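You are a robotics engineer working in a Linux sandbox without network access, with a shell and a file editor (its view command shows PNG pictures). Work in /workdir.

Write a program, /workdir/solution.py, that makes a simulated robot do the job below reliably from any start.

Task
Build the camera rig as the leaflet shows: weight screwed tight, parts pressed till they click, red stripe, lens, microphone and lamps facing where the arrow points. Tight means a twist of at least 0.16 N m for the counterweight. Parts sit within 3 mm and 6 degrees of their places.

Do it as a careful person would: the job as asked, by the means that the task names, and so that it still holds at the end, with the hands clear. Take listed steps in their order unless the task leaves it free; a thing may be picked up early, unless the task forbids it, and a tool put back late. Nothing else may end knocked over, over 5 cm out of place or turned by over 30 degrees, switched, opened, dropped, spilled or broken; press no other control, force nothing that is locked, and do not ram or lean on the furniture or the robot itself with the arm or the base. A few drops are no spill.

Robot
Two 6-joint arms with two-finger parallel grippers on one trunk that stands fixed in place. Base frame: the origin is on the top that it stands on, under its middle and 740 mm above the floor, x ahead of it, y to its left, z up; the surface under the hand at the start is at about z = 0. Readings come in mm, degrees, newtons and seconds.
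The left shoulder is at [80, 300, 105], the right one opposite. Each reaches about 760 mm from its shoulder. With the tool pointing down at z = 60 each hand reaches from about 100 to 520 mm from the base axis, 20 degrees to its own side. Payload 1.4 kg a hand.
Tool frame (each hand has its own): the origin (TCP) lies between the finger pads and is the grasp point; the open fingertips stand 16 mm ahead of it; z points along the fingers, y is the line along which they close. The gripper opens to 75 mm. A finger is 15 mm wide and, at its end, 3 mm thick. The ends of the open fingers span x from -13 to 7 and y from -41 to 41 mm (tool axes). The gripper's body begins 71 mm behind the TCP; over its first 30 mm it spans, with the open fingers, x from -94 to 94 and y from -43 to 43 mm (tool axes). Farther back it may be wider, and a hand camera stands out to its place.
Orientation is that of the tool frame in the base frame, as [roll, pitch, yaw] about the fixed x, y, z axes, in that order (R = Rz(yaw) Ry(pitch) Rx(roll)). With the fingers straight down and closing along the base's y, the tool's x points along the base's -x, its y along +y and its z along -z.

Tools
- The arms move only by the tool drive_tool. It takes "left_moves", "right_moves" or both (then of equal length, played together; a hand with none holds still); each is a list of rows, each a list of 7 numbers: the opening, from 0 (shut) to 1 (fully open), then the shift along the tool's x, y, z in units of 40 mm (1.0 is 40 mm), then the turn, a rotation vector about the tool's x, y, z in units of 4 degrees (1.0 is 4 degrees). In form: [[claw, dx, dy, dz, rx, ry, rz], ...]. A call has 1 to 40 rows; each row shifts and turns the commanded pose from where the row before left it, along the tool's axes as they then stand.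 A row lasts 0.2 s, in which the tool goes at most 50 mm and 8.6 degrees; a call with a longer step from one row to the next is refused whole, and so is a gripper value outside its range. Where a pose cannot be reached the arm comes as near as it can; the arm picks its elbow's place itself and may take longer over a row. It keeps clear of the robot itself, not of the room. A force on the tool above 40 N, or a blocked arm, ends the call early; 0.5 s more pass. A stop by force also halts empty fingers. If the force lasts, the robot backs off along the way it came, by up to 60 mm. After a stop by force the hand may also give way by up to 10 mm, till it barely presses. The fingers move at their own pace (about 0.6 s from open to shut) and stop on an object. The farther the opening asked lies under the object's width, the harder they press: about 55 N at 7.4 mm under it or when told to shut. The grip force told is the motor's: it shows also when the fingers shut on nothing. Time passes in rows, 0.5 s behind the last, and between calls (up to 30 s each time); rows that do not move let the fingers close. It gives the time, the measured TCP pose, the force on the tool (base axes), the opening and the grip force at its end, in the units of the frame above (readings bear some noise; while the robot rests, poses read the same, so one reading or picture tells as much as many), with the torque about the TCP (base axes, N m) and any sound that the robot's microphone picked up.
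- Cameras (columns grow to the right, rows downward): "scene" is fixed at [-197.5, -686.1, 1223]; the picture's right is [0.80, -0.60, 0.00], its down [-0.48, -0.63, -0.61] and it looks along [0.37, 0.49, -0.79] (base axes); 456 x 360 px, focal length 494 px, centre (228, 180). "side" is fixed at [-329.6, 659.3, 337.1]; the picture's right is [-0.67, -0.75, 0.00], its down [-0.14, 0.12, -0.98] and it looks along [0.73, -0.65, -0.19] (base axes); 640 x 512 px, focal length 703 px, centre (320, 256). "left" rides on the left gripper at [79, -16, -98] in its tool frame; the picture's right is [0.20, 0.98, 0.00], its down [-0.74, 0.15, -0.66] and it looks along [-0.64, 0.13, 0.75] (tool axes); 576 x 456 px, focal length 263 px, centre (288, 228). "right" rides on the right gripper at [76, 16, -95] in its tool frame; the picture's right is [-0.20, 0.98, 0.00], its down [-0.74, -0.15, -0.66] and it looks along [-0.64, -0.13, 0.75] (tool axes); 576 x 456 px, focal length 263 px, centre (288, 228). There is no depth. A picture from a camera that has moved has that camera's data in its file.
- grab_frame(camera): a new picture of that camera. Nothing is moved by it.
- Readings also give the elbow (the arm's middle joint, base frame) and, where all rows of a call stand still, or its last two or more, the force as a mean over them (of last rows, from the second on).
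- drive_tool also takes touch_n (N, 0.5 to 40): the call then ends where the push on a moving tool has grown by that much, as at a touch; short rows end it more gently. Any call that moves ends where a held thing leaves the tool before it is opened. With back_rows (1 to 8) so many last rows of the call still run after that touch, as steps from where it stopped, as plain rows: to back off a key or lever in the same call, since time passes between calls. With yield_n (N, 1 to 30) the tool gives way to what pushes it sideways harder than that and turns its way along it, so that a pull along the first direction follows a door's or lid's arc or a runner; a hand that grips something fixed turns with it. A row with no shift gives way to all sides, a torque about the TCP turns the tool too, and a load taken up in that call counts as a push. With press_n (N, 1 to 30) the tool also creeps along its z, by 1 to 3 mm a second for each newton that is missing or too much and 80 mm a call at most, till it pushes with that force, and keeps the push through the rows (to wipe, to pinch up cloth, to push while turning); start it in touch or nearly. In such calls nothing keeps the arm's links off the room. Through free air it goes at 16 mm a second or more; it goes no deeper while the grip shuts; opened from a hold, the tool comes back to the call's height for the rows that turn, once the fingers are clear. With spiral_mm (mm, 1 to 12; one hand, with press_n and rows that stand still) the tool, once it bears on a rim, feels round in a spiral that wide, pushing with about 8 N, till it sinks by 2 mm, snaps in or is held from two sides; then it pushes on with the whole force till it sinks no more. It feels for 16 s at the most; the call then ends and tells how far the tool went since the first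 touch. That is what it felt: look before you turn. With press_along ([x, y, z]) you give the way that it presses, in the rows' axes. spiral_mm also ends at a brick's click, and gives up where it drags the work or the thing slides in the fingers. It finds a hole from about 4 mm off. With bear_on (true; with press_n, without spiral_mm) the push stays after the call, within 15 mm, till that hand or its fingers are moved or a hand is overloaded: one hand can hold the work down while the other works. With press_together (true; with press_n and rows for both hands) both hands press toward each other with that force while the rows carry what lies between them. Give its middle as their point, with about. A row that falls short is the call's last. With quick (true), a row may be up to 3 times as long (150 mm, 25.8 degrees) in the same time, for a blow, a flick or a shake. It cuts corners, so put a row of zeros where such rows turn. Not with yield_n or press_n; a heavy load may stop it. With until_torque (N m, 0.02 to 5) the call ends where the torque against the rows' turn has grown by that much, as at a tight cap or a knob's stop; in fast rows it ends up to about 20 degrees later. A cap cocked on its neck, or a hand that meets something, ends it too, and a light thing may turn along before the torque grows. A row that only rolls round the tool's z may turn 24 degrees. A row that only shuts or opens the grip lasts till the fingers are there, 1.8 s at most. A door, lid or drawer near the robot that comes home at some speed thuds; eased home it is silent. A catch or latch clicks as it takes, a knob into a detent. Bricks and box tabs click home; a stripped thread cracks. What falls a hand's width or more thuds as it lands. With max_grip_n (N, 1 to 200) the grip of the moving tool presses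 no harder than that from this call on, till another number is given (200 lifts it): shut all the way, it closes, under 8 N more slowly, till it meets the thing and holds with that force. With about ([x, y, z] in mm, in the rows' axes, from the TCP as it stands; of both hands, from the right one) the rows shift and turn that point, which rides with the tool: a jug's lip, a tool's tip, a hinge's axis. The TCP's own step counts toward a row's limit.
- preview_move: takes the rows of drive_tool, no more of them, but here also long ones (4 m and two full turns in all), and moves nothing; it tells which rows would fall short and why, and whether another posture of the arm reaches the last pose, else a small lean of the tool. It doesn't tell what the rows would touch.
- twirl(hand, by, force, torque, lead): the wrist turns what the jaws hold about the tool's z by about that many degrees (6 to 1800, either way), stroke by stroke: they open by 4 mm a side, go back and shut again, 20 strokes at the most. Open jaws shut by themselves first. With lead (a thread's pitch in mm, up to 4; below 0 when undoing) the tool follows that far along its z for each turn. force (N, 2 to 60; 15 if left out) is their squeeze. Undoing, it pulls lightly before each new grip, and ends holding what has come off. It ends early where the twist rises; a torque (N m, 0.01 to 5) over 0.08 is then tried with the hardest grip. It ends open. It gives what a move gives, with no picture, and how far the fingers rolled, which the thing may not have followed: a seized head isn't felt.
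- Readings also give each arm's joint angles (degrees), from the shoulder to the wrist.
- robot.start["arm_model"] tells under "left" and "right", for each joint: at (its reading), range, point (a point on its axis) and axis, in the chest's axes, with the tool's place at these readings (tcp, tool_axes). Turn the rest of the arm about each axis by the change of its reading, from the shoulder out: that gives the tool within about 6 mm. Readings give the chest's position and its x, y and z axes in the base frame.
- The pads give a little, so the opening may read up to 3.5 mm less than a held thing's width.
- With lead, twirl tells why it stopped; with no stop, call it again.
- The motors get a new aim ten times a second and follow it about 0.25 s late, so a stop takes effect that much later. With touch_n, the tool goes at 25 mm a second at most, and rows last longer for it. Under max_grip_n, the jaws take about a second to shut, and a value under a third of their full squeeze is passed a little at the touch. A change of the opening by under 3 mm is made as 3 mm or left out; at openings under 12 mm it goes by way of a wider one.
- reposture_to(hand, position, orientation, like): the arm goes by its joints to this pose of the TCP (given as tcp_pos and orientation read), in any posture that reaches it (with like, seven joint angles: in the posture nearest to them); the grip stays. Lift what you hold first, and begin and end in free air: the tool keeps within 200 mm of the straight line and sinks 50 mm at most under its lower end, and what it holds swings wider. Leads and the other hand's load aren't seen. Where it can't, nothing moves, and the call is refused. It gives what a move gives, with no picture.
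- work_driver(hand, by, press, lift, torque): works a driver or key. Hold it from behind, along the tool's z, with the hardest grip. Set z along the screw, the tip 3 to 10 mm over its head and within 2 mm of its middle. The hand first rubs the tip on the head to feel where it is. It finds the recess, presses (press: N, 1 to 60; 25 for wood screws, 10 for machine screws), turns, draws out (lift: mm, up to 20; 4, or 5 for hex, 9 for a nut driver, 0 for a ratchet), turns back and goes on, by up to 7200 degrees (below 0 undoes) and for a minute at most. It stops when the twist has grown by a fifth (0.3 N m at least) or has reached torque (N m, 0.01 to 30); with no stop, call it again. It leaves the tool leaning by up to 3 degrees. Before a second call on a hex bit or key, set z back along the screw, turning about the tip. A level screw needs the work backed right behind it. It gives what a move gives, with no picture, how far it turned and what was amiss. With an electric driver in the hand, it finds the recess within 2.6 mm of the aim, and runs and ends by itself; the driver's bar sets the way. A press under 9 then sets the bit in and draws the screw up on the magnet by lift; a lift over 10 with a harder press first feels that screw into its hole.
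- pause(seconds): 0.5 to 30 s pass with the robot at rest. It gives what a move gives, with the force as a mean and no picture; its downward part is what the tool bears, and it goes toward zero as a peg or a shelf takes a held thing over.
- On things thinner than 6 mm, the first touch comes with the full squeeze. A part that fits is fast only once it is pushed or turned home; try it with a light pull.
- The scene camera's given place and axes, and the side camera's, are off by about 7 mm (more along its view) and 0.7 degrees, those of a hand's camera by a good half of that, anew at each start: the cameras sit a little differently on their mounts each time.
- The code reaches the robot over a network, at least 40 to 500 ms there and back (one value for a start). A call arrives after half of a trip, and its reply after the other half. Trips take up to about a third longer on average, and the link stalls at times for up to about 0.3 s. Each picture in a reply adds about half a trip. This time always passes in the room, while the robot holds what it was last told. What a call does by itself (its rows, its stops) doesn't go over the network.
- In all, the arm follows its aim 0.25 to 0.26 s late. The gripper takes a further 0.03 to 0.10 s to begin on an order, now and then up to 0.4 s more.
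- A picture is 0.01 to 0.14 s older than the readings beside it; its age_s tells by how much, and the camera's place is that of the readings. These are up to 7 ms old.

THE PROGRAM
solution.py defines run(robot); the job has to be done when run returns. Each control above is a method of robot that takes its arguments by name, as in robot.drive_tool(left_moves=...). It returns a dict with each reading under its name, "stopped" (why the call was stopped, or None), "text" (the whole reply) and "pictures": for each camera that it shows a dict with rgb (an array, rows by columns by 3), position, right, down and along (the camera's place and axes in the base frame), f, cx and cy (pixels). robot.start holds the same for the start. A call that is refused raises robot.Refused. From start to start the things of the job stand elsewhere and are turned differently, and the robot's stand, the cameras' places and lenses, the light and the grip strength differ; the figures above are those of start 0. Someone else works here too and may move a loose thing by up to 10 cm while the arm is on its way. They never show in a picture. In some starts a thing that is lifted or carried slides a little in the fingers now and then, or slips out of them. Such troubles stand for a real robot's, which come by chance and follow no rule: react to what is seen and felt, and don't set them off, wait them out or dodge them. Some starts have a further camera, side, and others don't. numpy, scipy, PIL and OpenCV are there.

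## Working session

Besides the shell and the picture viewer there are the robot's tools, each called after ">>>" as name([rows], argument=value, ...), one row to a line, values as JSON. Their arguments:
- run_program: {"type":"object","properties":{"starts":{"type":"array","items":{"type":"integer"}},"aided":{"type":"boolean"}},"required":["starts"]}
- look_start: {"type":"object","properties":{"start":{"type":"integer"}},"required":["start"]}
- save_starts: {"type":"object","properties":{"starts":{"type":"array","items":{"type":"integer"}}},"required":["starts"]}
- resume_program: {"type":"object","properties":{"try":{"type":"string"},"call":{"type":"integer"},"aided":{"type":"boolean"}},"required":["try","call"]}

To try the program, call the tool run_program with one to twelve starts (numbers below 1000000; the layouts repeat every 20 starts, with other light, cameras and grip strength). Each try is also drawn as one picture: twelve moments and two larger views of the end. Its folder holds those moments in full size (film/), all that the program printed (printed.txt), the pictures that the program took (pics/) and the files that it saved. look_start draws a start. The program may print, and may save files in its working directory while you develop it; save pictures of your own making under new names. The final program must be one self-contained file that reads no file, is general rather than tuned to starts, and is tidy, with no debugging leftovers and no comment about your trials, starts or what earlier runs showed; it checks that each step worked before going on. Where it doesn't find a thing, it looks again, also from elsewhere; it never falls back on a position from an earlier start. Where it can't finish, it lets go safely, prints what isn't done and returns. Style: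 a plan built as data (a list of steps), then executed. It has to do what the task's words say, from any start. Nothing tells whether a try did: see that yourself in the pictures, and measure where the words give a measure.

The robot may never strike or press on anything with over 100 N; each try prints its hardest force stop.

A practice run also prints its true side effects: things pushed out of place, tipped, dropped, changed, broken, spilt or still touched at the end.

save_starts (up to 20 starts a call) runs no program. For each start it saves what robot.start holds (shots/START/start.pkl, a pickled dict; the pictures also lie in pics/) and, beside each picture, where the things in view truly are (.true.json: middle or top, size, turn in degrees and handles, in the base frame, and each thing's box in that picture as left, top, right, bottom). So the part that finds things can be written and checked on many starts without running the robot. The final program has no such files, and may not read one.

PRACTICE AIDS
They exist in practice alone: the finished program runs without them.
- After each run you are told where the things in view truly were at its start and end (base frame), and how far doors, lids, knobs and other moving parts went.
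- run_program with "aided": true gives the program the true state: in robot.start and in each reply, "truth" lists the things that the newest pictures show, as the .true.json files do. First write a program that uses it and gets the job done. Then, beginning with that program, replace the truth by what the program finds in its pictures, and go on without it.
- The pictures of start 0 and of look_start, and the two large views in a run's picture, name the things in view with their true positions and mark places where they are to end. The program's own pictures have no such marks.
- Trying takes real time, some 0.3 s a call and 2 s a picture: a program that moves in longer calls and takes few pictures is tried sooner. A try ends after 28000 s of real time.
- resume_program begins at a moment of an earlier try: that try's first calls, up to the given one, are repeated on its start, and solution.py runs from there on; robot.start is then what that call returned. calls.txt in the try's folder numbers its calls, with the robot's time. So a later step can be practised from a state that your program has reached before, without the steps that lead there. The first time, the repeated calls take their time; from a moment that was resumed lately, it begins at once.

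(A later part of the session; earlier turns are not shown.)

```bash
cd /workdir && cat src/c_parts.py src/k_legs.py
```

```text
# ---------------------------------------------------------------- the things on the table

BOARD_TOP = 10.0
SLOTS = ((0, -25, 4), (0, 25, 4))


class Grip:
    """A way to pinch a part: the pads' middle, the axis they close along and the width there.

    shallow lists how far the pads may stay back. step is the angle between the tilts that are tried."""

    def __init__(self, point, axis, width, cost=0.0, shallow=(0, 4, 8), step=15):
        self.point, self.axis, self.width = np.array(point, float), axis, width
        self.cost, self.shallow, self.step = cost, shallow, step

    def opening(self, room):
        """How far to open the fingers, given the room that the narrowest opening would leave outside them."""
        return min(self.width + np.clip(room + 4, 8, 24), FULL_OPENING)

    def poses(self):
        """Tool poses in the part's frame, all round the closing axis, each with its cost."""
        for tilt, flip, back in itertools.product(np.arange(-180, 180, self.step), (1, -1), self.shallow):
            z, y = rot(self.axis, tilt) @ -EZ, flip * self.axis
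            yield (pose(self.point - back * z, np.c_[cross(y, z), y, z]),
                   self.cost + 0.08 * back + 0.5 * (min(abs(tilt), 90) / 60) ** 2)


class Part:
    """A kind of thing, in its own frame: x is its width, -y its front, z = 0 its underside."""

    def __init__(self, solids, grips=(), turns=1, guards=None):
        """turns is its symmetry about z. guards stand for a roughly known thing when keeping clear of it."""
        self.shape = Shape(solids)
        self.symmetries = np.array([pose(R=rot(EZ, 360 * k / turns)) for k in range(turns)])
        self.exact = guards is None
        self.boxes = guards or [(pose(), s.corners.min(0), s.corners.max(0), s.rounding) for s in solids]
        self.skin = Skin(self.shape)
        points = np.r_[self.skin.points, self.shape.rims[::8], self.shape.corners[::1 + len(self.shape.corners) // 60]]
        self.balls = np.pad(np.maximum(points, (-np.inf, -np.inf, 0)), ((0, 0), (0, 1)))
        grasps = [(grip, T, cost) for grip in grips for T, cost in grip.poses() if self.admits(grip, T, -T[:3, 2])]
        self.rises = np.array([self.admits(grip, T, EZ) for grip, T, _ in grasps])
        self.grips = [grip for grip, _, _ in grasps]
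        self.grasps = np.array([T for _, T, _ in grasps])
        self.costs = np.array([cost for _, _, cost in grasps])

    def admits(self, grip, T, way):
        """Whether the hand can come to this grasp from a direction and shut without meeting the part elsewhere."""
        for opening, back in ((grip.width + 5, 0), *((grip.opening(room), back) for room in (0, 20) for back in (15, 35))):
            balls = carried(shifted(T, back * way), hand_balls(opening))
            if (self.shape.clearance(balls[:, :3]) - balls[:, 3]).min() < 1.5:
                return False
        return True

    def stray(self, A, B):
        """How far any point of the part lies apart at two poses, leaving its symmetry aside."""
        points = carried(B @ self.symmetries, self.balls)[..., :3]
        return np.linalg.norm(points - apply(A, self.balls[:, :3]), axis=2).max(1).min()

    def with_grasp(self, hold, grip):
        """This part with one more grasp, listed last."""
        part = copy.copy(self)
        part.grips, part.grasps = self.grips + [grip], np.r_[self.grasps, [hold]]
        part.rises, part.costs = np.r_[self.rises, self.admits(grip, hold, EZ)], np.r_[self.costs, 0]
        return part

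    def room_beside(self, hold, grip):
        """For each grasp, the gap between that hand and another one that has the part at a pose."""
        other, room = carried(hold, hand_balls(grip.opening(6))), np.full(len(self.grasps), -1.0)
        for own in dict.fromkeys(self.grips):
            index = np.flatnonzero([own is each for each in self.grips] & (self.grasps[:, :3, 2] @ hold[:3, 2] < 0.3))
            room[index] = apart(carried(self.grasps[index], hand_balls(own.opening(6))), other)
        return np.minimum(room, 15)


def tub(length, height, cloth):
    """A tub with a heap of cloth in it, which has a colour but no edges to go by."""
    bends = [(np.sign(np.cos(t)), np.sign(np.sin(t)), t) for t in np.radians(np.arange(12) * 30 + 15)]
    rings = [[(sx * (length / 2 - 20) + r * np.cos(t), sy * 63 + r * np.sin(t), z) for sx, sy, t in bends]
             for r, z in ((16, 0), (20.7, height))]
    heap = box(120, 100, (height - 2, height + 1), cloth)
    heap.edges = heap.edges[:0]
    guards = [(pose(), (-x, -y, 0), (x, y, z), 4) for x, y, z in
              ((length / 2 - 1, 70, height), (length / 2 - 13, 82, height), (length / 2 - 45, 60, 2 * height - 22))]
    return Part([Solid(rings, 'plastic'), heap], turns=2, guards=guards)


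def leaflet():
    face = Solid([[(x, 0, 0), (x, 150, 265), (x, 153, 263), (x, 4, 0)] for x in (-210, 210)], 'print')
    return Part([face], guards=[(pose(R=rot(EX, -29.5)), (-210, 0, 0), (210, 60, 305), 8)])


def make_parts():
    arrow = [[(0, -76.6, z), (16.3, -55.5, z), (-16.3, -55.5, z)] for z in (16.8, 17.2)]
    channels = [box(sorted((side * x0, side * x1)), (-12.3, y), (40.3, 87.8), 'black')
                for side in (-1, 1) for x0, x1, y in ((31.8, 35, -3.8), (27, 31.8, -9.5))]
    stand = [box(80, 84, (0, 4), 'brown'), box(80, (-42, -27.3), (4, 16), 'brown'),
             box(80, (27.3, 42), (4, 16), 'brown'), box(80, 45.4, (4, 16), 'brown')]
    return {
        'board': Part([box(799, 299, (0, BOARD_TOP), 'white', 2)], turns=2),
        'foot': Part([box(149.6, 179.6, (-1, 17), 'black', 3.6), *peg(0, -15, (17, 35.3), 14, 14),
                      lathe([(17, 4.3), (30, 4.3), (31, 3.3)], 'steel', (0, 62), sides=12), Solid(arrow, 'red')]),
        'weight': Part([lathe([(0, 23), (1, 24), (30, 24), (32, 22)], 'steel'),
                        lathe([(8.2, 24.2), (24, 24.2)], 'black')],
                       [Grip((0, 0, 20), EY, 48, shallow=(0, 6))], turns=24),
        'column': Part([box(25.6, 25.6, (0, 99.4), 'blue', 0.8), *peg(0, 0, (99.4, 109.7), 16, 16)],
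                       [Grip((0, 0, 78), EY, 26, shallow=(0, 7))], turns=4),
        'rail': Part([box(280, 30, (-0.3, 16.1), 'black', 2.4), *peg(0, 0, (16.1, 24.5), 21.5, 15.8),
                      *peg(115, 0, (16.1, 27.8), 12, 12), *peg(-115, 0, (16.1, 27.8), 12, 12),
                      box(278.6, (-15.2, -14.8), (5.8, 10.2), 'red')],
                     [Grip((0, 0, 17), EY, 30, shallow=(1.5, 4, 7))]),
        'camera': Part([box(100, (-20.3, 19.5), (0, 65.4), 'black', 4.5), *peg(0, -0.4, (65.4, 73.5), 12, 12),
                        lathe([(65.4, 7.8), (70.2, 7.8)], 'mirror', (35.4, 1.6), sides=16),
                        lathe([(70.2, 7.8), (71.2, 6.8)], 'steel', (35.4, 1.6), sides=16),
                        lathe([(65.4, 3.9), (68.4, 3.9)], 'red', (-36, -4.5), sides=12),
                        lathe([(-20.3, 24.7), (-58, 24.7)], 'black', (8.2, 34.4), 'y'),
                        lathe([(-54, 25), (-51.4, 25)], 'red', (8.2, 34.4), 'y')],
                       [Grip((-33, 0, 50), EY, 40, shallow=(0, 8)), Grip((8.2, -38, 38), EX, 50, 0.5, shallow=(0,))]),
        'microphone': Part([box(21.4, 29, (0, 19), 'red', 1),
                            lathe([(-44.3, 10.7), (-37.4, 14.8), (-3.3, 14.8)], 'foam', (0, 29.8), 'y', 16),
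                            lathe([(-3.3, 10.4), (31.4, 10.4)], 'black', (0, 29.8), 'y', 16)],
                           [Grip((0, -12, 30), EX, 30, shallow=(0, 6)), Grip((0, 10, 26), EX, 21, shallow=(0, 6))]),
        'lamp': Part([box(27.5, 27.5, (0, 40.3), 'black', 1.5), box(69.8, (-3.8, 11.9), (40.3, 96), 'black', 1.8),
                      box(58.6, (-4.2, -3.8), (44.3, 91.8), 'panel'), *channels,
                      box(70, (-12.3, -3.8), (40.3, 43.8), 'black')],
                     [Grip((0, 4, 84), EY, 16, shallow=(0, 6)), Grip((0, 0, 20), EX, 27.5, 0.3, shallow=(0, 6)),
                      Grip((0, 0, 20), EY, 27.5, 0.3, shallow=(0, 6)), Grip((0, 2, 72), EX, 70, 1.5, shallow=(0, 8))]),
        'filter': Part([box(62, 4, (0, 54.4), 'orange'), box(23.4, 4, (54.4, 69.8), 'orange')],
                       [Grip((0, 0, 67), EY, 4, shallow=(0, 4), step=7.5), Grip((0, 0, 68), EX, 23.4, shallow=(4, 8), step=7.5),
                        Grip((24, 0, 40), EY, 4, shallow=(0,), step=7.5), Grip((0, 0, 6), EY, 4, shallow=(0,)),
                        Grip((0, 0, 42), EX, 62, 0.5, shallow=(4,), step=7.5)], turns=2),
        'stand': Part(stand, turns=2),
        'leaflet': leaflet(),
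        'laundry tub': tub(280, 70, 'orange'), 'towel tub': tub(220, 60, 'blue'), 'napkin tub': tub(280, 60, 'cloth'),
    }


# ---------------------------------------------------------------- choosing grasps

REGRASP_COST = 5.0
SKEWS = (0, 9, -9)


class Target:
    """Poses that a body may be put at, how deep it goes in there, with which grasps, and what it costs to go on."""

    def __init__(self, places, depth=0.0, wanted=True, onward=0.0):
        self.places, self.depth, self.wanted = np.array(places), depth, wanted
        self.onward = np.broadcast_to(onward, len(self.places))


class Leg:
    """One hand's share in moving a body: to a place, or into the other hand.

    The body is first renamed to its like pose. In that frame the tool takes it at 'take' and has it at 'hold'."""

    def __init__(self, cost=np.inf, arm=None, part=None, grasp=None, like=None, hold=None, skew=0, place=None):
        self.cost, self.arm, self.like, self.hold, self.place = cost, arm, like, hold, place
        self.last, self.next = False, None
        if part:
            self.grip, self.rises, self.take = part.grips[grasp], part.rises[grasp], hold @ pose(R=rot(EX, skew))


def cheapest(*legs):
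    return min(legs, key=lambda leg: leg.cost)


class Mover:
    """Plans how a body gets to its seat, if need be by way of other places or of the other hand."""

    def __init__(self, world, body, depth=0.0, shunned=()):
        """depth is how deep the body now sits in something. shunned lists (arm, grip) that have failed."""
        self.world, self.body, self.part = world, body, body.part
        self.rooms = [Room(world, arm, [body], alone=True) for arm in world.arms]
        if body.held:
            self.part = self.part.with_grasp(inv(body.T), body.parent.grip)
            self.takes = np.full((2, 1, len(self.part.grasps)), np.inf)
            self.likes, self.skews = np.zeros((2,) + self.takes.shape, int)
            self.takes[world.arms.index(body.parent), 0, -1] = 0
        else:
            options = [self.costs(Target([body.place()], depth), skew) for skew in SKEWS[:1 if depth else None]]
            costs, likes = np.swapaxes(options, 0, 1)
            self.skews, self.takes = costs.argmin(0), costs.min(0) + self.part.costs
            self.likes = np.take_along_axis(likes, self.skews[None], 0)[0].astype(int)
        self.takes += [[[1.5 * shunned.count((arm, grip)) for grip in self.part.grips]] for arm in world.arms]

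    def costs(self, target, skew=0, wanted=(True, True)):
        """Costs and like poses, each by arm, place and grasp."""
        found = [room.grasp_costs(self.part, target.places, target.depth, want & target.wanted, skew)
                 for room, want in zip(self.rooms, wanted)]
        return np.array([costs for costs, _ in found]), np.array([likes for _, likes in found])

    def ends(self, target):
        """What it costs to get to the target with each arm and grasp."""
        return (self.costs(target)[0] + target.onward[:, None]).min(1, keepdims=True) + self.part.costs

    def taking(self, cost, a, g, like=0, place=None):
        first, second = self.part.symmetries[[self.likes[a, 0, g], like]]
        return Leg(cost, self.world.arms[a], self.part, g, first @ inv(second), second @ self.part.grasps[g],
                   SKEWS[self.skews[a, 0, g]], place)

    def leg(self, target):
        """The best leg to one of the target's places."""
        if not len(target.places):
            return Leg()
        puts, likes = self.costs(target, wanted=np.isfinite(self.takes[:, 0]))
        way = np.linalg.norm(target.places[:, :3, 3] - self.body.place()[:3, 3], axis=1)
        total = self.takes + puts + (target.onward + way / 400)[:, None]
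        a, p, g = np.unravel_index(total.argmin(), total.shape)
        return self.taking(total[a, p, g], a, g, likes[a, p, g], target.places[p])

    def by_way_of(self, stops, target):
        """The best leg to one of the stops, from which a second one gets to the target."""
        ends, best = self.ends(target), Leg()
        for batch in np.array_split(stops.places, 1 + len(stops.places) // 200):
            onward = (self.costs(Target(batch, stops.depth), wanted=np.isfinite(ends[:, 0]))[0] + ends).min((0, 2))
            onward += np.linalg.norm(batch[:, :3, 3] - target.places[0, :3, 3], axis=1) / 400 + 1
            good = np.isfinite(onward)
            best = cheapest(best, self.leg(Target(batch[good], stops.depth, onward=onward[good])))
            if best.cost < 1.5 * REGRASP_COST:
                break
        return best

    def hand_to_hand(self, target):
        """The best leg into the other hand, from which the body gets to the target with at most one more handover."""
        part, ends = self.part, self.ends(target)[:, 0]
        for _ in range(2):
            further, options = np.full(ends.shape, np.inf), []
            for a in (0, 1):
                for g in np.argsort(ends[1 - a])[:min(30, np.isfinite(ends[1 - a]).sum())]:
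                    for hold in part.symmetries @ part.grasps[g]:
                        room = part.room_beside(hold, part.grips[g])
                        costs = np.where(room > 2, ends[1 - a, g] + 3 + 12 / np.abs(room), np.inf)
                        further[a] = np.minimum(further[a], costs + part.costs)
                        costs += self.takes[a, 0]
                        options += [(costs[h], a, h, g, hold) for h in np.flatnonzero(np.isfinite(costs))]
            for cost, a, h, g, hold in sorted(options, key=lambda option: option[0])[:25]:
                leg = self.taking(cost, a, h)
                leg.next = Leg(0, self.world.arms[1 - a], part, g, np.eye(4), hold)
                if self.meeting(leg) is not None:
                    return leg
            ends = further
        return Leg()

    def meeting(self, leg):
        """A pose of the body in the air at which it can pass from the leg's hand to the next; or None."""
        chance, count = np.random.default_rng(0), 30000
        places = np.tile(np.eye(4), (count, 1, 1))
        places[:, :3, :3] = Rotation.from_quat(chance.normal(size=(count, 4))).as_matrix()
        places[:, :3, 3] = chance.uniform((130, -150, 100), (450, 150, 420), (count, 3))
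        costs, balls = places[:, 2, 3] / 300, []
        for side in (leg, leg.next):
            for back in (0, BACK_OFF):
                margin = side.arm.margin(side.arm.solve(places @ side.hold @ pose(-back * EZ)))
                places, costs = places[margin > 5], (costs + 5 / np.maximum(margin, 5))[margin > 5]
        if not len(places):
            return None
        for side in (leg, leg.next):
            room, arm = self.rooms[self.world.arms.index(side.arm)], side.arm
            q = arm.solve(np.array([places @ side.hold @ pose(-back * EZ) for back in (0, BACK_OFF)]))
            for stage in q:
                clear = room.arm_clearance(stage, np.r_[arm.hand_balls(40), carried(inv(side.hold), self.part.balls)])
                costs += np.where(clear > 8, 20 / np.abs(clear), np.inf)
            balls.append(np.concatenate([arm.link_balls(q[0]), carried(arm.tool_at(q[0]), WRIST_BALLS)], 1))
        costs[apart(*balls) < 20] = np.inf
        return places[costs.argmin()] if np.isfinite(costs).any() else None

    def free_places(self, R, site):
        """Poses in random order at which the body, turned by R, lies flat and clear of the rest and of the site."""
        board = next(body for body in self.world.bodies if body.name == 'board')
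        chance, count = np.random.default_rng(0), 3000
        places = stepped(np.c_[chance.uniform((140, -480), (520, 480), (count, 2)), np.zeros((count, 3)),
                               chance.uniform(-np.pi, np.pi, count)])
        lying = pose(R=R)
        lying[2, 3] = -apply(lying, self.part.balls[:, :3])[:, 2].min()
        places = places @ lying
        points = apply(inv(board.place()), carried(places, self.part.balls)[..., :3])
        beyond = (np.abs(points[..., :2]) - board.shape.high[:2]).max(2)
        on_board = beyond.max(1) < -6
        places[on_board, 2, 3] += BOARD_TOP
        places = places[on_board | (beyond.min(1) > 8)]
        room = Room(self.world, self.world.arms[0], [self.body, board], alone=True)
        room.add(*site, 15)
        return places[room.clearance(carried(places, self.part.balls), table=False) > 15][:1000]

    def towards(self, seat, site, slots=None):
        """The next leg towards a seat. A body that only stands in slots may also pass from hand to hand."""
        best = self.leg(seat)
        best.last = True
        if best.cost < REGRASP_COST + 1:
            return best
        stops = slots or Target(self.free_places(np.eye(3), site))
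        best = cheapest(best, self.by_way_of(stops, seat))
        if np.isinf(best.cost) and slots:
            best = self.hand_to_hand(seat)
        elif np.isinf(best.cost) and angle_between(self.body.place()[:3, 2], EZ) > 5:
            nearness = np.linalg.norm(stops.places[:, :3, 3] - seat.places[0, :3, 3], axis=1) / 100
            near = np.argsort(nearness)[:300]
            upright = Target(stops.places[near], onward=nearness[near])
            best = cheapest(self.leg(upright), self.by_way_of(self.aside(site), upright))
        return best

    def aside(self, site):
        """Free places for the body, on the side that is now lowest."""
        return Target(self.free_places(max(SIDES_DOWN, key=lambda R: R[2] @ self.body.place()[2, :3]), site))
```

```bash
cd /workdir && cat rec.py devlib.py ed.py tr.sh t26.py t36.py
```

```text
class Recorder:
    def __init__(s,robot,start=None,count=0):
        s.r=robot; s.start=start or robot.start; s.Refused=robot.Refused; s.log=[('start',{},s.start)]; s.count=count; s.truth={}
    def __getattr__(s,name):
        def f(**k):
            s.count+=1
            r=getattr(s.r,name)(**k); s.log.append((name,k,r))
            if TRACE: trace(s,name,k,r)
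            return r
        return f
    def save(s): pickle.dump(s.log,open('log.pkl','wb'))
TRACE=True; LINES=[]; CHECKS=[]
def note(*a): LINES.append(' '.join(str(x) for x in a))
def say(*a): note(*a); print(*a)
USUAL=('clock','left_','right_','left joints','right joints','chest ','truth')
def extra(r): return ' | '.join(l for l in r['text'].split('\n') if l.strip() and not l.startswith(USUAL))[:300]
WATCH=[]
def watch(r,h):
    out=''
    for n in filter(None,WATCH):
        c=[t for t in r.get('truth') or [] if NAMES.get(t['name'])==n]
        if c:
            t=min(c,key=lambda t:norm(np.subtract(t['centre'],r[h+'_tcp_pos']))); out+=' {%s %d %d %d y%d t%d}'%(n[:4],*t['centre'],t['yaw'],t['tilt'])
    return out
def trace(s,name,k,r):
    if name=='grab_frame': return
    h=k.get('hand') or ('left' if 'left_moves' in k else 'right'); o={a:b for a,b in k.items() if 'moves' not in a and a not in('hand','press_along')}
    note('  #%d'%s.count,name[:5],h[0],len(k.get(h+'_moves',[])),o or '',r[h+'_tcp_pos'],'F',r.get(h+'_mean force',r[h+'_contact_force']),'o',r[h+'_opening'],*(['M',r[h+'_moment']] if o else []),extra(r).replace('; the commanded pose is now the measured one','').replace('stopped in row','STOP'),watch(r,h))
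def snapshot(job):
    w=job.world; key={id(p):k for k,p in job.parts.items()}
    def grip(a):
        return next(((k,p.grips.index(a.grip)) for k,p in job.parts.items() if a.grip in p.grips),None)
    return dict(start=w.robot.start,count=w.robot.count,cov=w.cov.copy(),arms=[{k:(v.copy() if hasattr(v,'copy') else v) for k,v in a.__dict__.items() if k!='grip'} for a in w.arms],
        grips=[grip(a) for a in w.arms],done=[PLAN.index(s) for s in job.done],rounds=job.eyes.rounds,doubted={w.bodies.index(b):T for b,T in w.doubted.items()},
        bodies=[(b.name,key[id(b.part)],None if b.T is None else b.T.copy(),None if b.parent is None else w.members.index(b.parent)) for b in w.bodies],fitted={k:w.bodies.index(b) for k,b in job.fitted.items()})
def restore(job,d):
    w=job.world; w.bodies=[]; w.members=w.members[:2]; w.cov=w.cov[:72,:72]
    for a,x,g in zip(w.arms,d['arms'],d.get('grips',[None]*2)): a.__dict__.update(x); a.grip=g and job.parts[g[0]].grips[g[1]]
    for n,k,T,p in d['bodies']: w.new_body(n,job.parts[k]).T=T
    for b,(n,k,T,p) in zip(w.bodies,d['bodies']): b.parent=None if p is None else w.members[p]
    w.cov=d['cov']; job.fitted={k:w.bodies[i] for k,i in d['fitted'].items()}; job.foot,job.board,job.stand=w.bodies[:3]
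    job.done=[PLAN[i] for i in d.get('done',[0])]; job.eyes.rounds=d.get('rounds',1); w.doubted={w.bodies[i]:T for i,T in d.get('doubted',{}).items()}
def instrument(job,marks=True):
    w=job.world; fit=w.fit
    def traced(view,hinted=(),ignored=()):
        doubtful=[b for b in w.known() if b.held and b not in ignored]; before={b:b.T for b in doubtful}; shown=fit(view,hinted,ignored)
        if job.done: note('  #%d look'%w.robot.count,view.arm.name[0],' '.join('%s:%.0f/%.2f'%(b.name[:4],*v) for b,v in shown.items() if v[0]>8),*['| d%s %s'%(b.name[:4],dd(difference(before[b],b.T)).round(1).tolist()) for b in doubtful])
        return shown
    w.fit=traced
    check=job.eyes.check
    def traced_check(arms,bodies,*a,**k):
        before={b:b.T for b in bodies}; d=snapshot(job); d.pop('start'); CHECKS.append((d,[w.arms.index(a) for a in arms],[w.bodies.index(b) for b in bodies]))
        try: return check(arms,bodies,*a,**k)
        finally:
            tr=w.robot.log[-1][2].get('truth') or []
            for b in bodies:
                c=[t for t in tr if NAMES.get(t['name'])==b.name]; t=min(c,key=lambda t:norm(b.middle()-t['centre'])) if c else None
                note('     CHECK',b.name,'moved',dd(difference(before[b],b.T)).round(1).tolist(),'est',np.r_[b.middle(),rpy(b.place())[3:]].round(1).tolist(),*(['true',t['centre'],'y',t['yaw'],'t',t['tilt']] if t else []))
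    job.eyes.check=traced_check
    enter=job.enter
    def traced_enter(body,base,T,depth):
        enter(body,base,T,depth); note('     ENTERED',dd(difference(base.place()@T,body.place())).round(1).tolist(),'of',depth)
    job.enter=traced_enter
    def wrap(name,after=None):
        f=getattr(job,name)
        def g(*a):
            if a and isinstance(a[0],Step): WATCH[:]=[a[0].kind,'foot']; note('STEP',a[0].action,a[0].name,'#%d'%w.robot.count)
            elif a:
                leg=a[1]; WATCH[0:1]=[a[0].name]
                note(' LEG',name,a[0].name,leg.arm.name,'grip',list(dict.fromkeys(a[0].part.grips)).index(leg.grip),'tilt %.0f cost %.1f'%(angle_between(leg.hold[:3,2],-EZ),leg.cost),'last'*leg.last,'#%d'%w.robot.count)
            else: note('RECOVER #%d'%w.robot.count,[b.name for b in w.doubted])
            try: r=f(*a)
            except Exception as e:
                if not a or isinstance(a[0],Step): note('SETBACK #%d'%w.robot.count,repr(e))
                raise
            if name in('find','recover'): note('WORLD',' '.join('%s%s'%(b.name[:4],np.r_[b.middle(),rpy(b.place())[3:]].round().astype(int).tolist() if b.found else '?') for b in w.bodies))
            if marks and (not a or isinstance(a[0],Step)):
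                d=snapshot(job); d['done']+=[PLAN.index(s) for s in a]; pickle.dump(d,open('ck_%d.pkl'%w.robot.count,'wb')); note('CHECKPOINT #%d'%w.robot.count)
            return r
        setattr(job,name,g)
    for name in ('find','mount','tighten','press','slide','inspect','take','put_down','hand_over','line_up','recover'): wrap(name)
def dev_run(robot,body=Job.work,checkpoint=None):
    import traceback
    d=pickle.load(open(checkpoint,'rb')) if checkpoint else None; t0=time.time()
    robot=Recorder(robot,*((d['start'],d['count']) if d else ())); job=Job(robot)
    if d: restore(job,d); job.world.read(robot.pause(seconds=0.5))
    instrument(job)
    try: body(job)
    except Exception: say(traceback.format_exc()[-900:])
    say('calls',robot.count,'cpu %.0f wall %.0f'%(time.process_time(),time.time()-t0))
    pickle.dump(CHECKS,open('checks.pkl','wb')); robot.save(); open('trace.txt','w').write('\n'.join(LINES)+'\n')

import pickle, time
from PIL import Image
np.set_printoptions(precision=2,suppress=True,linewidth=180)
NAMES={'rig foot':'foot','lamp filter':'filter','counterweight':'weight','column':'column','cross rail':'rail','camera':'camera','microphone':'microphone','video lamp':'lamp','filter stand':'stand','prep board':'board','camera rig leaflet':'leaflet','napkin tub':'napkin tub','towel tub':'towel tub','laundry tub':'laundry tub'}
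def truth_pose(t,parts):
    part=parts[NAMES[t['name']]]; R=rot(EZ,t['yaw'])
    return pose(np.array(t['centre'])-R@part.shape.middle,R)
def draw(view,scene,s=2,creases=False,box=None,gamma=0.7,ks=None):
    a=(255*(view.rgb/255.)**gamma).astype(np.uint8); a[view.blind]=a[view.blind]*[1,.8,.8]
    a=cv2.resize(a,None,fx=s,fy=s,interpolation=cv2.INTER_CUBIC)
    for k in (range(len(scene)) if ks is None else ks):
        o=Outline(view,scene,k,creases,2000)
        for p,f in zip(o.pixels,o.faint):
            cv2.circle(a,tuple(np.round(((p+.5)*s-.5)*16).astype(int)),12 if s>1.5 else 6,(0,255,255) if f else (0,255,0),-1,cv2.LINE_AA,4)
    a=a[::-1,::-1]
    if box: a=a[int(box[1]*s):int(box[3]*s),int(box[0]*s):int(box[2]*s)]
    return np.ascontiguousarray(a)
def tile(ims,out='/workdir/v/a.png',W=1800):
    x=y=hh=0; pos=[]
    for im in ims:
        if x+im.shape[1]>W: x=0;y+=hh;hh=0
        pos.append((x,y)); x+=im.shape[1]; hh=max(hh,im.shape[0])
    O=Image.new('RGB',(max(p[0]+im.shape[1] for p,im in zip(pos,ims)),y+hh))
    for im,p in zip(ims,pos): O.paste(Image.fromarray(im),p)
    O.save(out)
def overlay(world,view,s=1,**k):
    return draw(view,[(b.shape,inv(view.T)@b.place()) for b in world.known()],s,**k)
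def rpy(T): return np.r_[T[:3,3],Rotation.from_matrix(T[:3,:3]).as_euler('xyz',degrees=True)].round(1)
def dd(d): return np.r_[d[:3],np.degrees(d[3:])].round(2)
class Replay:
    """Feeds recorded replies back, whatever the arguments."""
    class Refused(Exception): pass
        s.log=pickle.load(open(path if path.endswith('.pkl') else f'/workdir/runs/{path}/log.pkl','rb')); s.start=s.log[0][2]; s.i=1
    def __getattr__(s,name):
        def f(**k):
            n,_,r=s.log[s.i]; assert n==name,(s.i,n,name); s.i+=1; return r
        return f
    def truth(s):
        seen={}
        for _,_,r in s.log[:60]:
            for t in (r.get('truth') or []):
                if t['name'] in NAMES: seen[t['name']+str(t['centre'])]=t
        return list(seen.values())
def survey_views(r,w,count=18):
    V=[]
    while len(V)<count:
        n,k,rep=r.log[r.i]
        if n=='grab_frame': V.append(w.snap(w.arms[k['camera']=='right']))
        else: w.read(getattr(r,n)())
    return V
def compare(w,TR,short=False):
    out=[]; f=[t for t in TR if t['name']=='rig foot']; off=(w.bodies[0].middle()-f[0]['centre'])*(1,1,0) if f and w.bodies[0].found else 0
    for b in w.bodies:
        if not b.found:
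            out.append(b.name+':MISSING'); continue
        c=[t for t in TR if NAMES[t['name']]==b.name]
        if not c: continue
        T=b.place(); m=apply(T,b.shape.middle if b.name!='leaflet' else (0,96.5,133))-off
        t=min(c,key=lambda t:norm(m-t['centre'])); per=360/len(b.part.symmetries)
        yaw=np.degrees(np.arctan2(T[1,0],T[0,0])); e=np.r_[m-t['centre'],(yaw-t['yaw']+per/2)%per-per/2,angle_between(T[:3,2],EZ)-t['tilt']]
        if b.name=='weight' or t['tilt']>60: e[3]=0
        bad=abs(e).max()>(4 if b.part.exact else 12)
        if bad or not short: out.append(b.name[:4]+('!%s'%e.round(0).astype(int).tolist() if bad else ':%.1f'%abs(e).max()))
    return ' '.join(out)
def sub(path, a, b, new):
    s=open(path).read(); i=s.index(a); j=s.index(b,i) if b else len(s)
    open(path,'w').write(s[:i]+new+s[j:])
def rep(path, old, new):
    s=open(path).read(); assert old in s,(path,old); open(path,'w').write(s.replace(old,new))
# compact trace: tr.sh RUN FROM TO
awk -v a=$2 -v b=$3 '{ if (match($0,/#[0-9]+/)) n=substr($0,RSTART+1,RLENGTH-1)+0; if (n>=a && n<=b) print }' runs/$1/trace.txt | sed -e 's/ drive / /; s/{foot [^}]*}//; s/, /,/g; s/  */ /g; s/stops so far: [0-9]*,the hardest at [0-9]* N//; s/the [a-z]* tool went since the first touch/went/; s/ (left hand)//; s/ (right hand)//' | cut -c1-${4:-230}
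from cal import *
cv2.setNumThreads(1)
for run in sys.argv[1:]:
    job,V,r=calibrated(run); w=job.world; E=job.eyes; t=time.time()
    E.rounds=1; E.look_round=lambda: V; E.calibrate=lambda *a:None; job.find(PLAN[0])
    pickle.dump(snapshot(job),open(f'v/found_{run}.pkl','wb'))
    print(run,'%.0f'%(time.time()-t),compare(w,r.truth(),True),flush=True)
"""diagnose: run kind  (world = the run's checkpoint after find)"""
from cal import *
def after_find(run):
    job,V,r=calibrated(run); d=pickle.load(open(f'v/found_{run}.pkl','rb')); restore(job,d); job.eyes.place_cameras(V); return job,V,r
if __name__=='__main__':
  for run,kind in zip(sys.argv[1::2],sys.argv[2::2]):
    job,V,r=after_find(run); w=job.world; print(run,kind)
    b=[b for b in w.bodies if b.name==kind][-1]; b.T=None
    F=Finder(w,V,b)
    for t in r.truth():
        if NAMES[t['name']]==kind:
            T=truth_pose(t,job.parts); f=F.fit_on_floor(T,np.diag(spread(8,8)**2))
            print(' truth',t['centre'],t['yaw'],t['tilt'],'rate %.0f agree %.2f'%(F.rate(T[None])[0],F.agreement(T)),'->',rpy(f[0]),'len %.0f share %.2f agree %.2f rate %.0f'%(f[1],f[2],F.agreement(f[0]),F.rate(f[0][None])[0]))
    show(job,V,b)
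```

```bash
cd /workdir && for r in 015_start1 015_start2; do echo $r; grep -E "ENTERED|STEP|SETBACK|snap|click" runs/$r/trace.txt | sed -e 's/{foot [^}]*}//; s/, /,/g' | cut -c1-170 | head -42; done
```

```text
015_start1
STEP find parts #0
STEP mount counterweight #40
SETBACK #42 Setback('the rail is not where it was')
STEP mount counterweight #82
     ENTERED [0.8,3.2,-3.0,2.2,3.1,-2.7] of 8.0
STEP tighten counterweight #109
STEP press column #191
     ENTERED [-0.4,0.4,12.7,-0.0,-0.2,-0.3] of 18.3
  #221 drive l 2  [310.7,49.8,95.1] F [-1.9,3.0,13.7] o 25.5 heard: snap  {colu 302 37 82 y-103 t0} 
STEP press cross rail #227
     ENTERED [-16.5,3.1,-29.2,1.0,2.4,0.1] of 10.0
SETBACK #249 Miss('the rail did not click')
STEP press cross rail #249
     ENTERED [-0.2,0.2,2.8,0.1,-0.3,-0.0] of 10.0
SETBACK #269 Miss('the rail did not click')
STEP press cross rail #269
     ENTERED [1.2,-0.0,1.4,-0.0,-0.6,-0.1] of 10.0
SETBACK #290 Miss('the rail did not click')
STEP press cross rail #290
     ENTERED [-0.3,0.5,2.0,-0.0,-0.2,0.3] of 10.0
SETBACK #311 Miss('the rail did not click')
STEP press cross rail #311
     ENTERED [0.6,0.0,2.6,-0.1,-0.2,0.0] of 10.0
SETBACK #330 Miss('the rail did not click')
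STEP press cross rail #330
     ENTERED [0.5,0.4,2.8,-0.2,-0.0,-0.0] of 10.0
SETBACK #346 Miss('the rail did not click')
STEP press cross rail #346
     ENTERED [-0.1,1.3,1.8,-0.5,0.3,-0.2] of 10.0
SETBACK #361 Miss('the rail did not click')
015_start2
STEP find parts #0
STEP mount counterweight #72
SETBACK #80 Setback('the weight slipped out of the fingers')
STEP mount counterweight #124
     ENTERED [0.6,-0.6,2.8,0.2,-0.1,-0.0] of 8.0
STEP tighten counterweight #146
STEP press column #244
     ENTERED [0.6,0.2,11.7,-0.0,-0.1,0.1] of 18.3
  #272 drive r 2  [310.3,-53.5,106.1] F [-1.2,0.7,16.0] o 25.5 heard: snap  {colu 307 -54 82 y-177 t0} 
STEP press cross rail #278
     ENTERED [-0.7,0.2,8.3,1.7,3.1,0.5] of 10.0
SETBACK #324 Miss('the rail did not click')
STEP press cross rail #324
     ENTERED [0.0,-0.1,4.7,0.1,0.2,0.1] of 10.0
  #354 drive r 2  [308.2,-56.6,148.7] F [1.5,-8.0,15.9] o 29.4 heard: snap | stops so far: 1,the hardest at 41 N  {rail 307 -54 142 y-91 t1} 
STEP press camera #360
     ENTERED [2.7,-0.1,0.3,7.7,-0.7,1.5] of 8.4
SETBACK #432 Miss('the camera did not click')
STEP press camera #432
     ENTERED [2.3,1.8,1.6,4.7,-0.9,0.8] of 8.4
SETBACK #498 Miss('the camera did not click')
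STEP press camera #498
     ENTERED [2.0,2.7,4.1,6.7,-0.7,1.3] of 8.4
SETBACK #570 Miss('the camera did not click')
STEP press camera #570
     ENTERED [3.7,0.5,4.9,7.9,-0.5,0.5] of 8.4
SETBACK #641 Miss('the camera did not click')
STEP press camera #641
     ENTERED [-1.0,12.6,6.4,5.6,-1.5,-0.1] of 8.4
SETBACK #693 Miss('the camera did not click')
STEP press camera #693
     ENTERED [2.0,2.5,-0.5,0.7,-1.2,-0.1] of 8.4
  #721 drive l 2  [269.3,-61.0,174.8] F [-2.1,-3.0,20.8] o 49.2 heard: snap | stops so far: 1,the hardest at 41 N  {came 288 -54 180 y-90 t2} 
STEP press microphone #727
     ENTERED [0.7,1.3,0.8,1.7,-0.4,-0.5] of 8.1
  #778 drive r 2  [301.1,-53.3,243.0] F [-4.9,-1.2,12.1] o 28.5 heard: snap | stops so far: 1,the hardest at 41 N  {micr 301 -54 232 y-90 t2} 
STEP press first lamp #784
     ENTERED [0.4,0.4,6.4,0.4,0.1,-0.1] of 11.7
  #808 drive r 2  [312.6,-169.3,214.8] F [-1.7,-1.1,10.6] o 69.6 heard: snap | stops so far: 1,the hardest at 41 N  {lamp 310 -170 191 y-89 t1} 
STEP press second lamp #814
  #842 drive r 6 {'press_n': 8,'spiral_mm': 4} [309.8,61.6,225.5] F [-1.58,-0.37,8.78] o 69.3 M [-0.07,0.16,-0.04] the right tool went since the first touch: [-0.4,1.2,-7
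     ENTERED [0.2,2.2,-2.8,1.0,-0.4,-1.8] of 11.7
```

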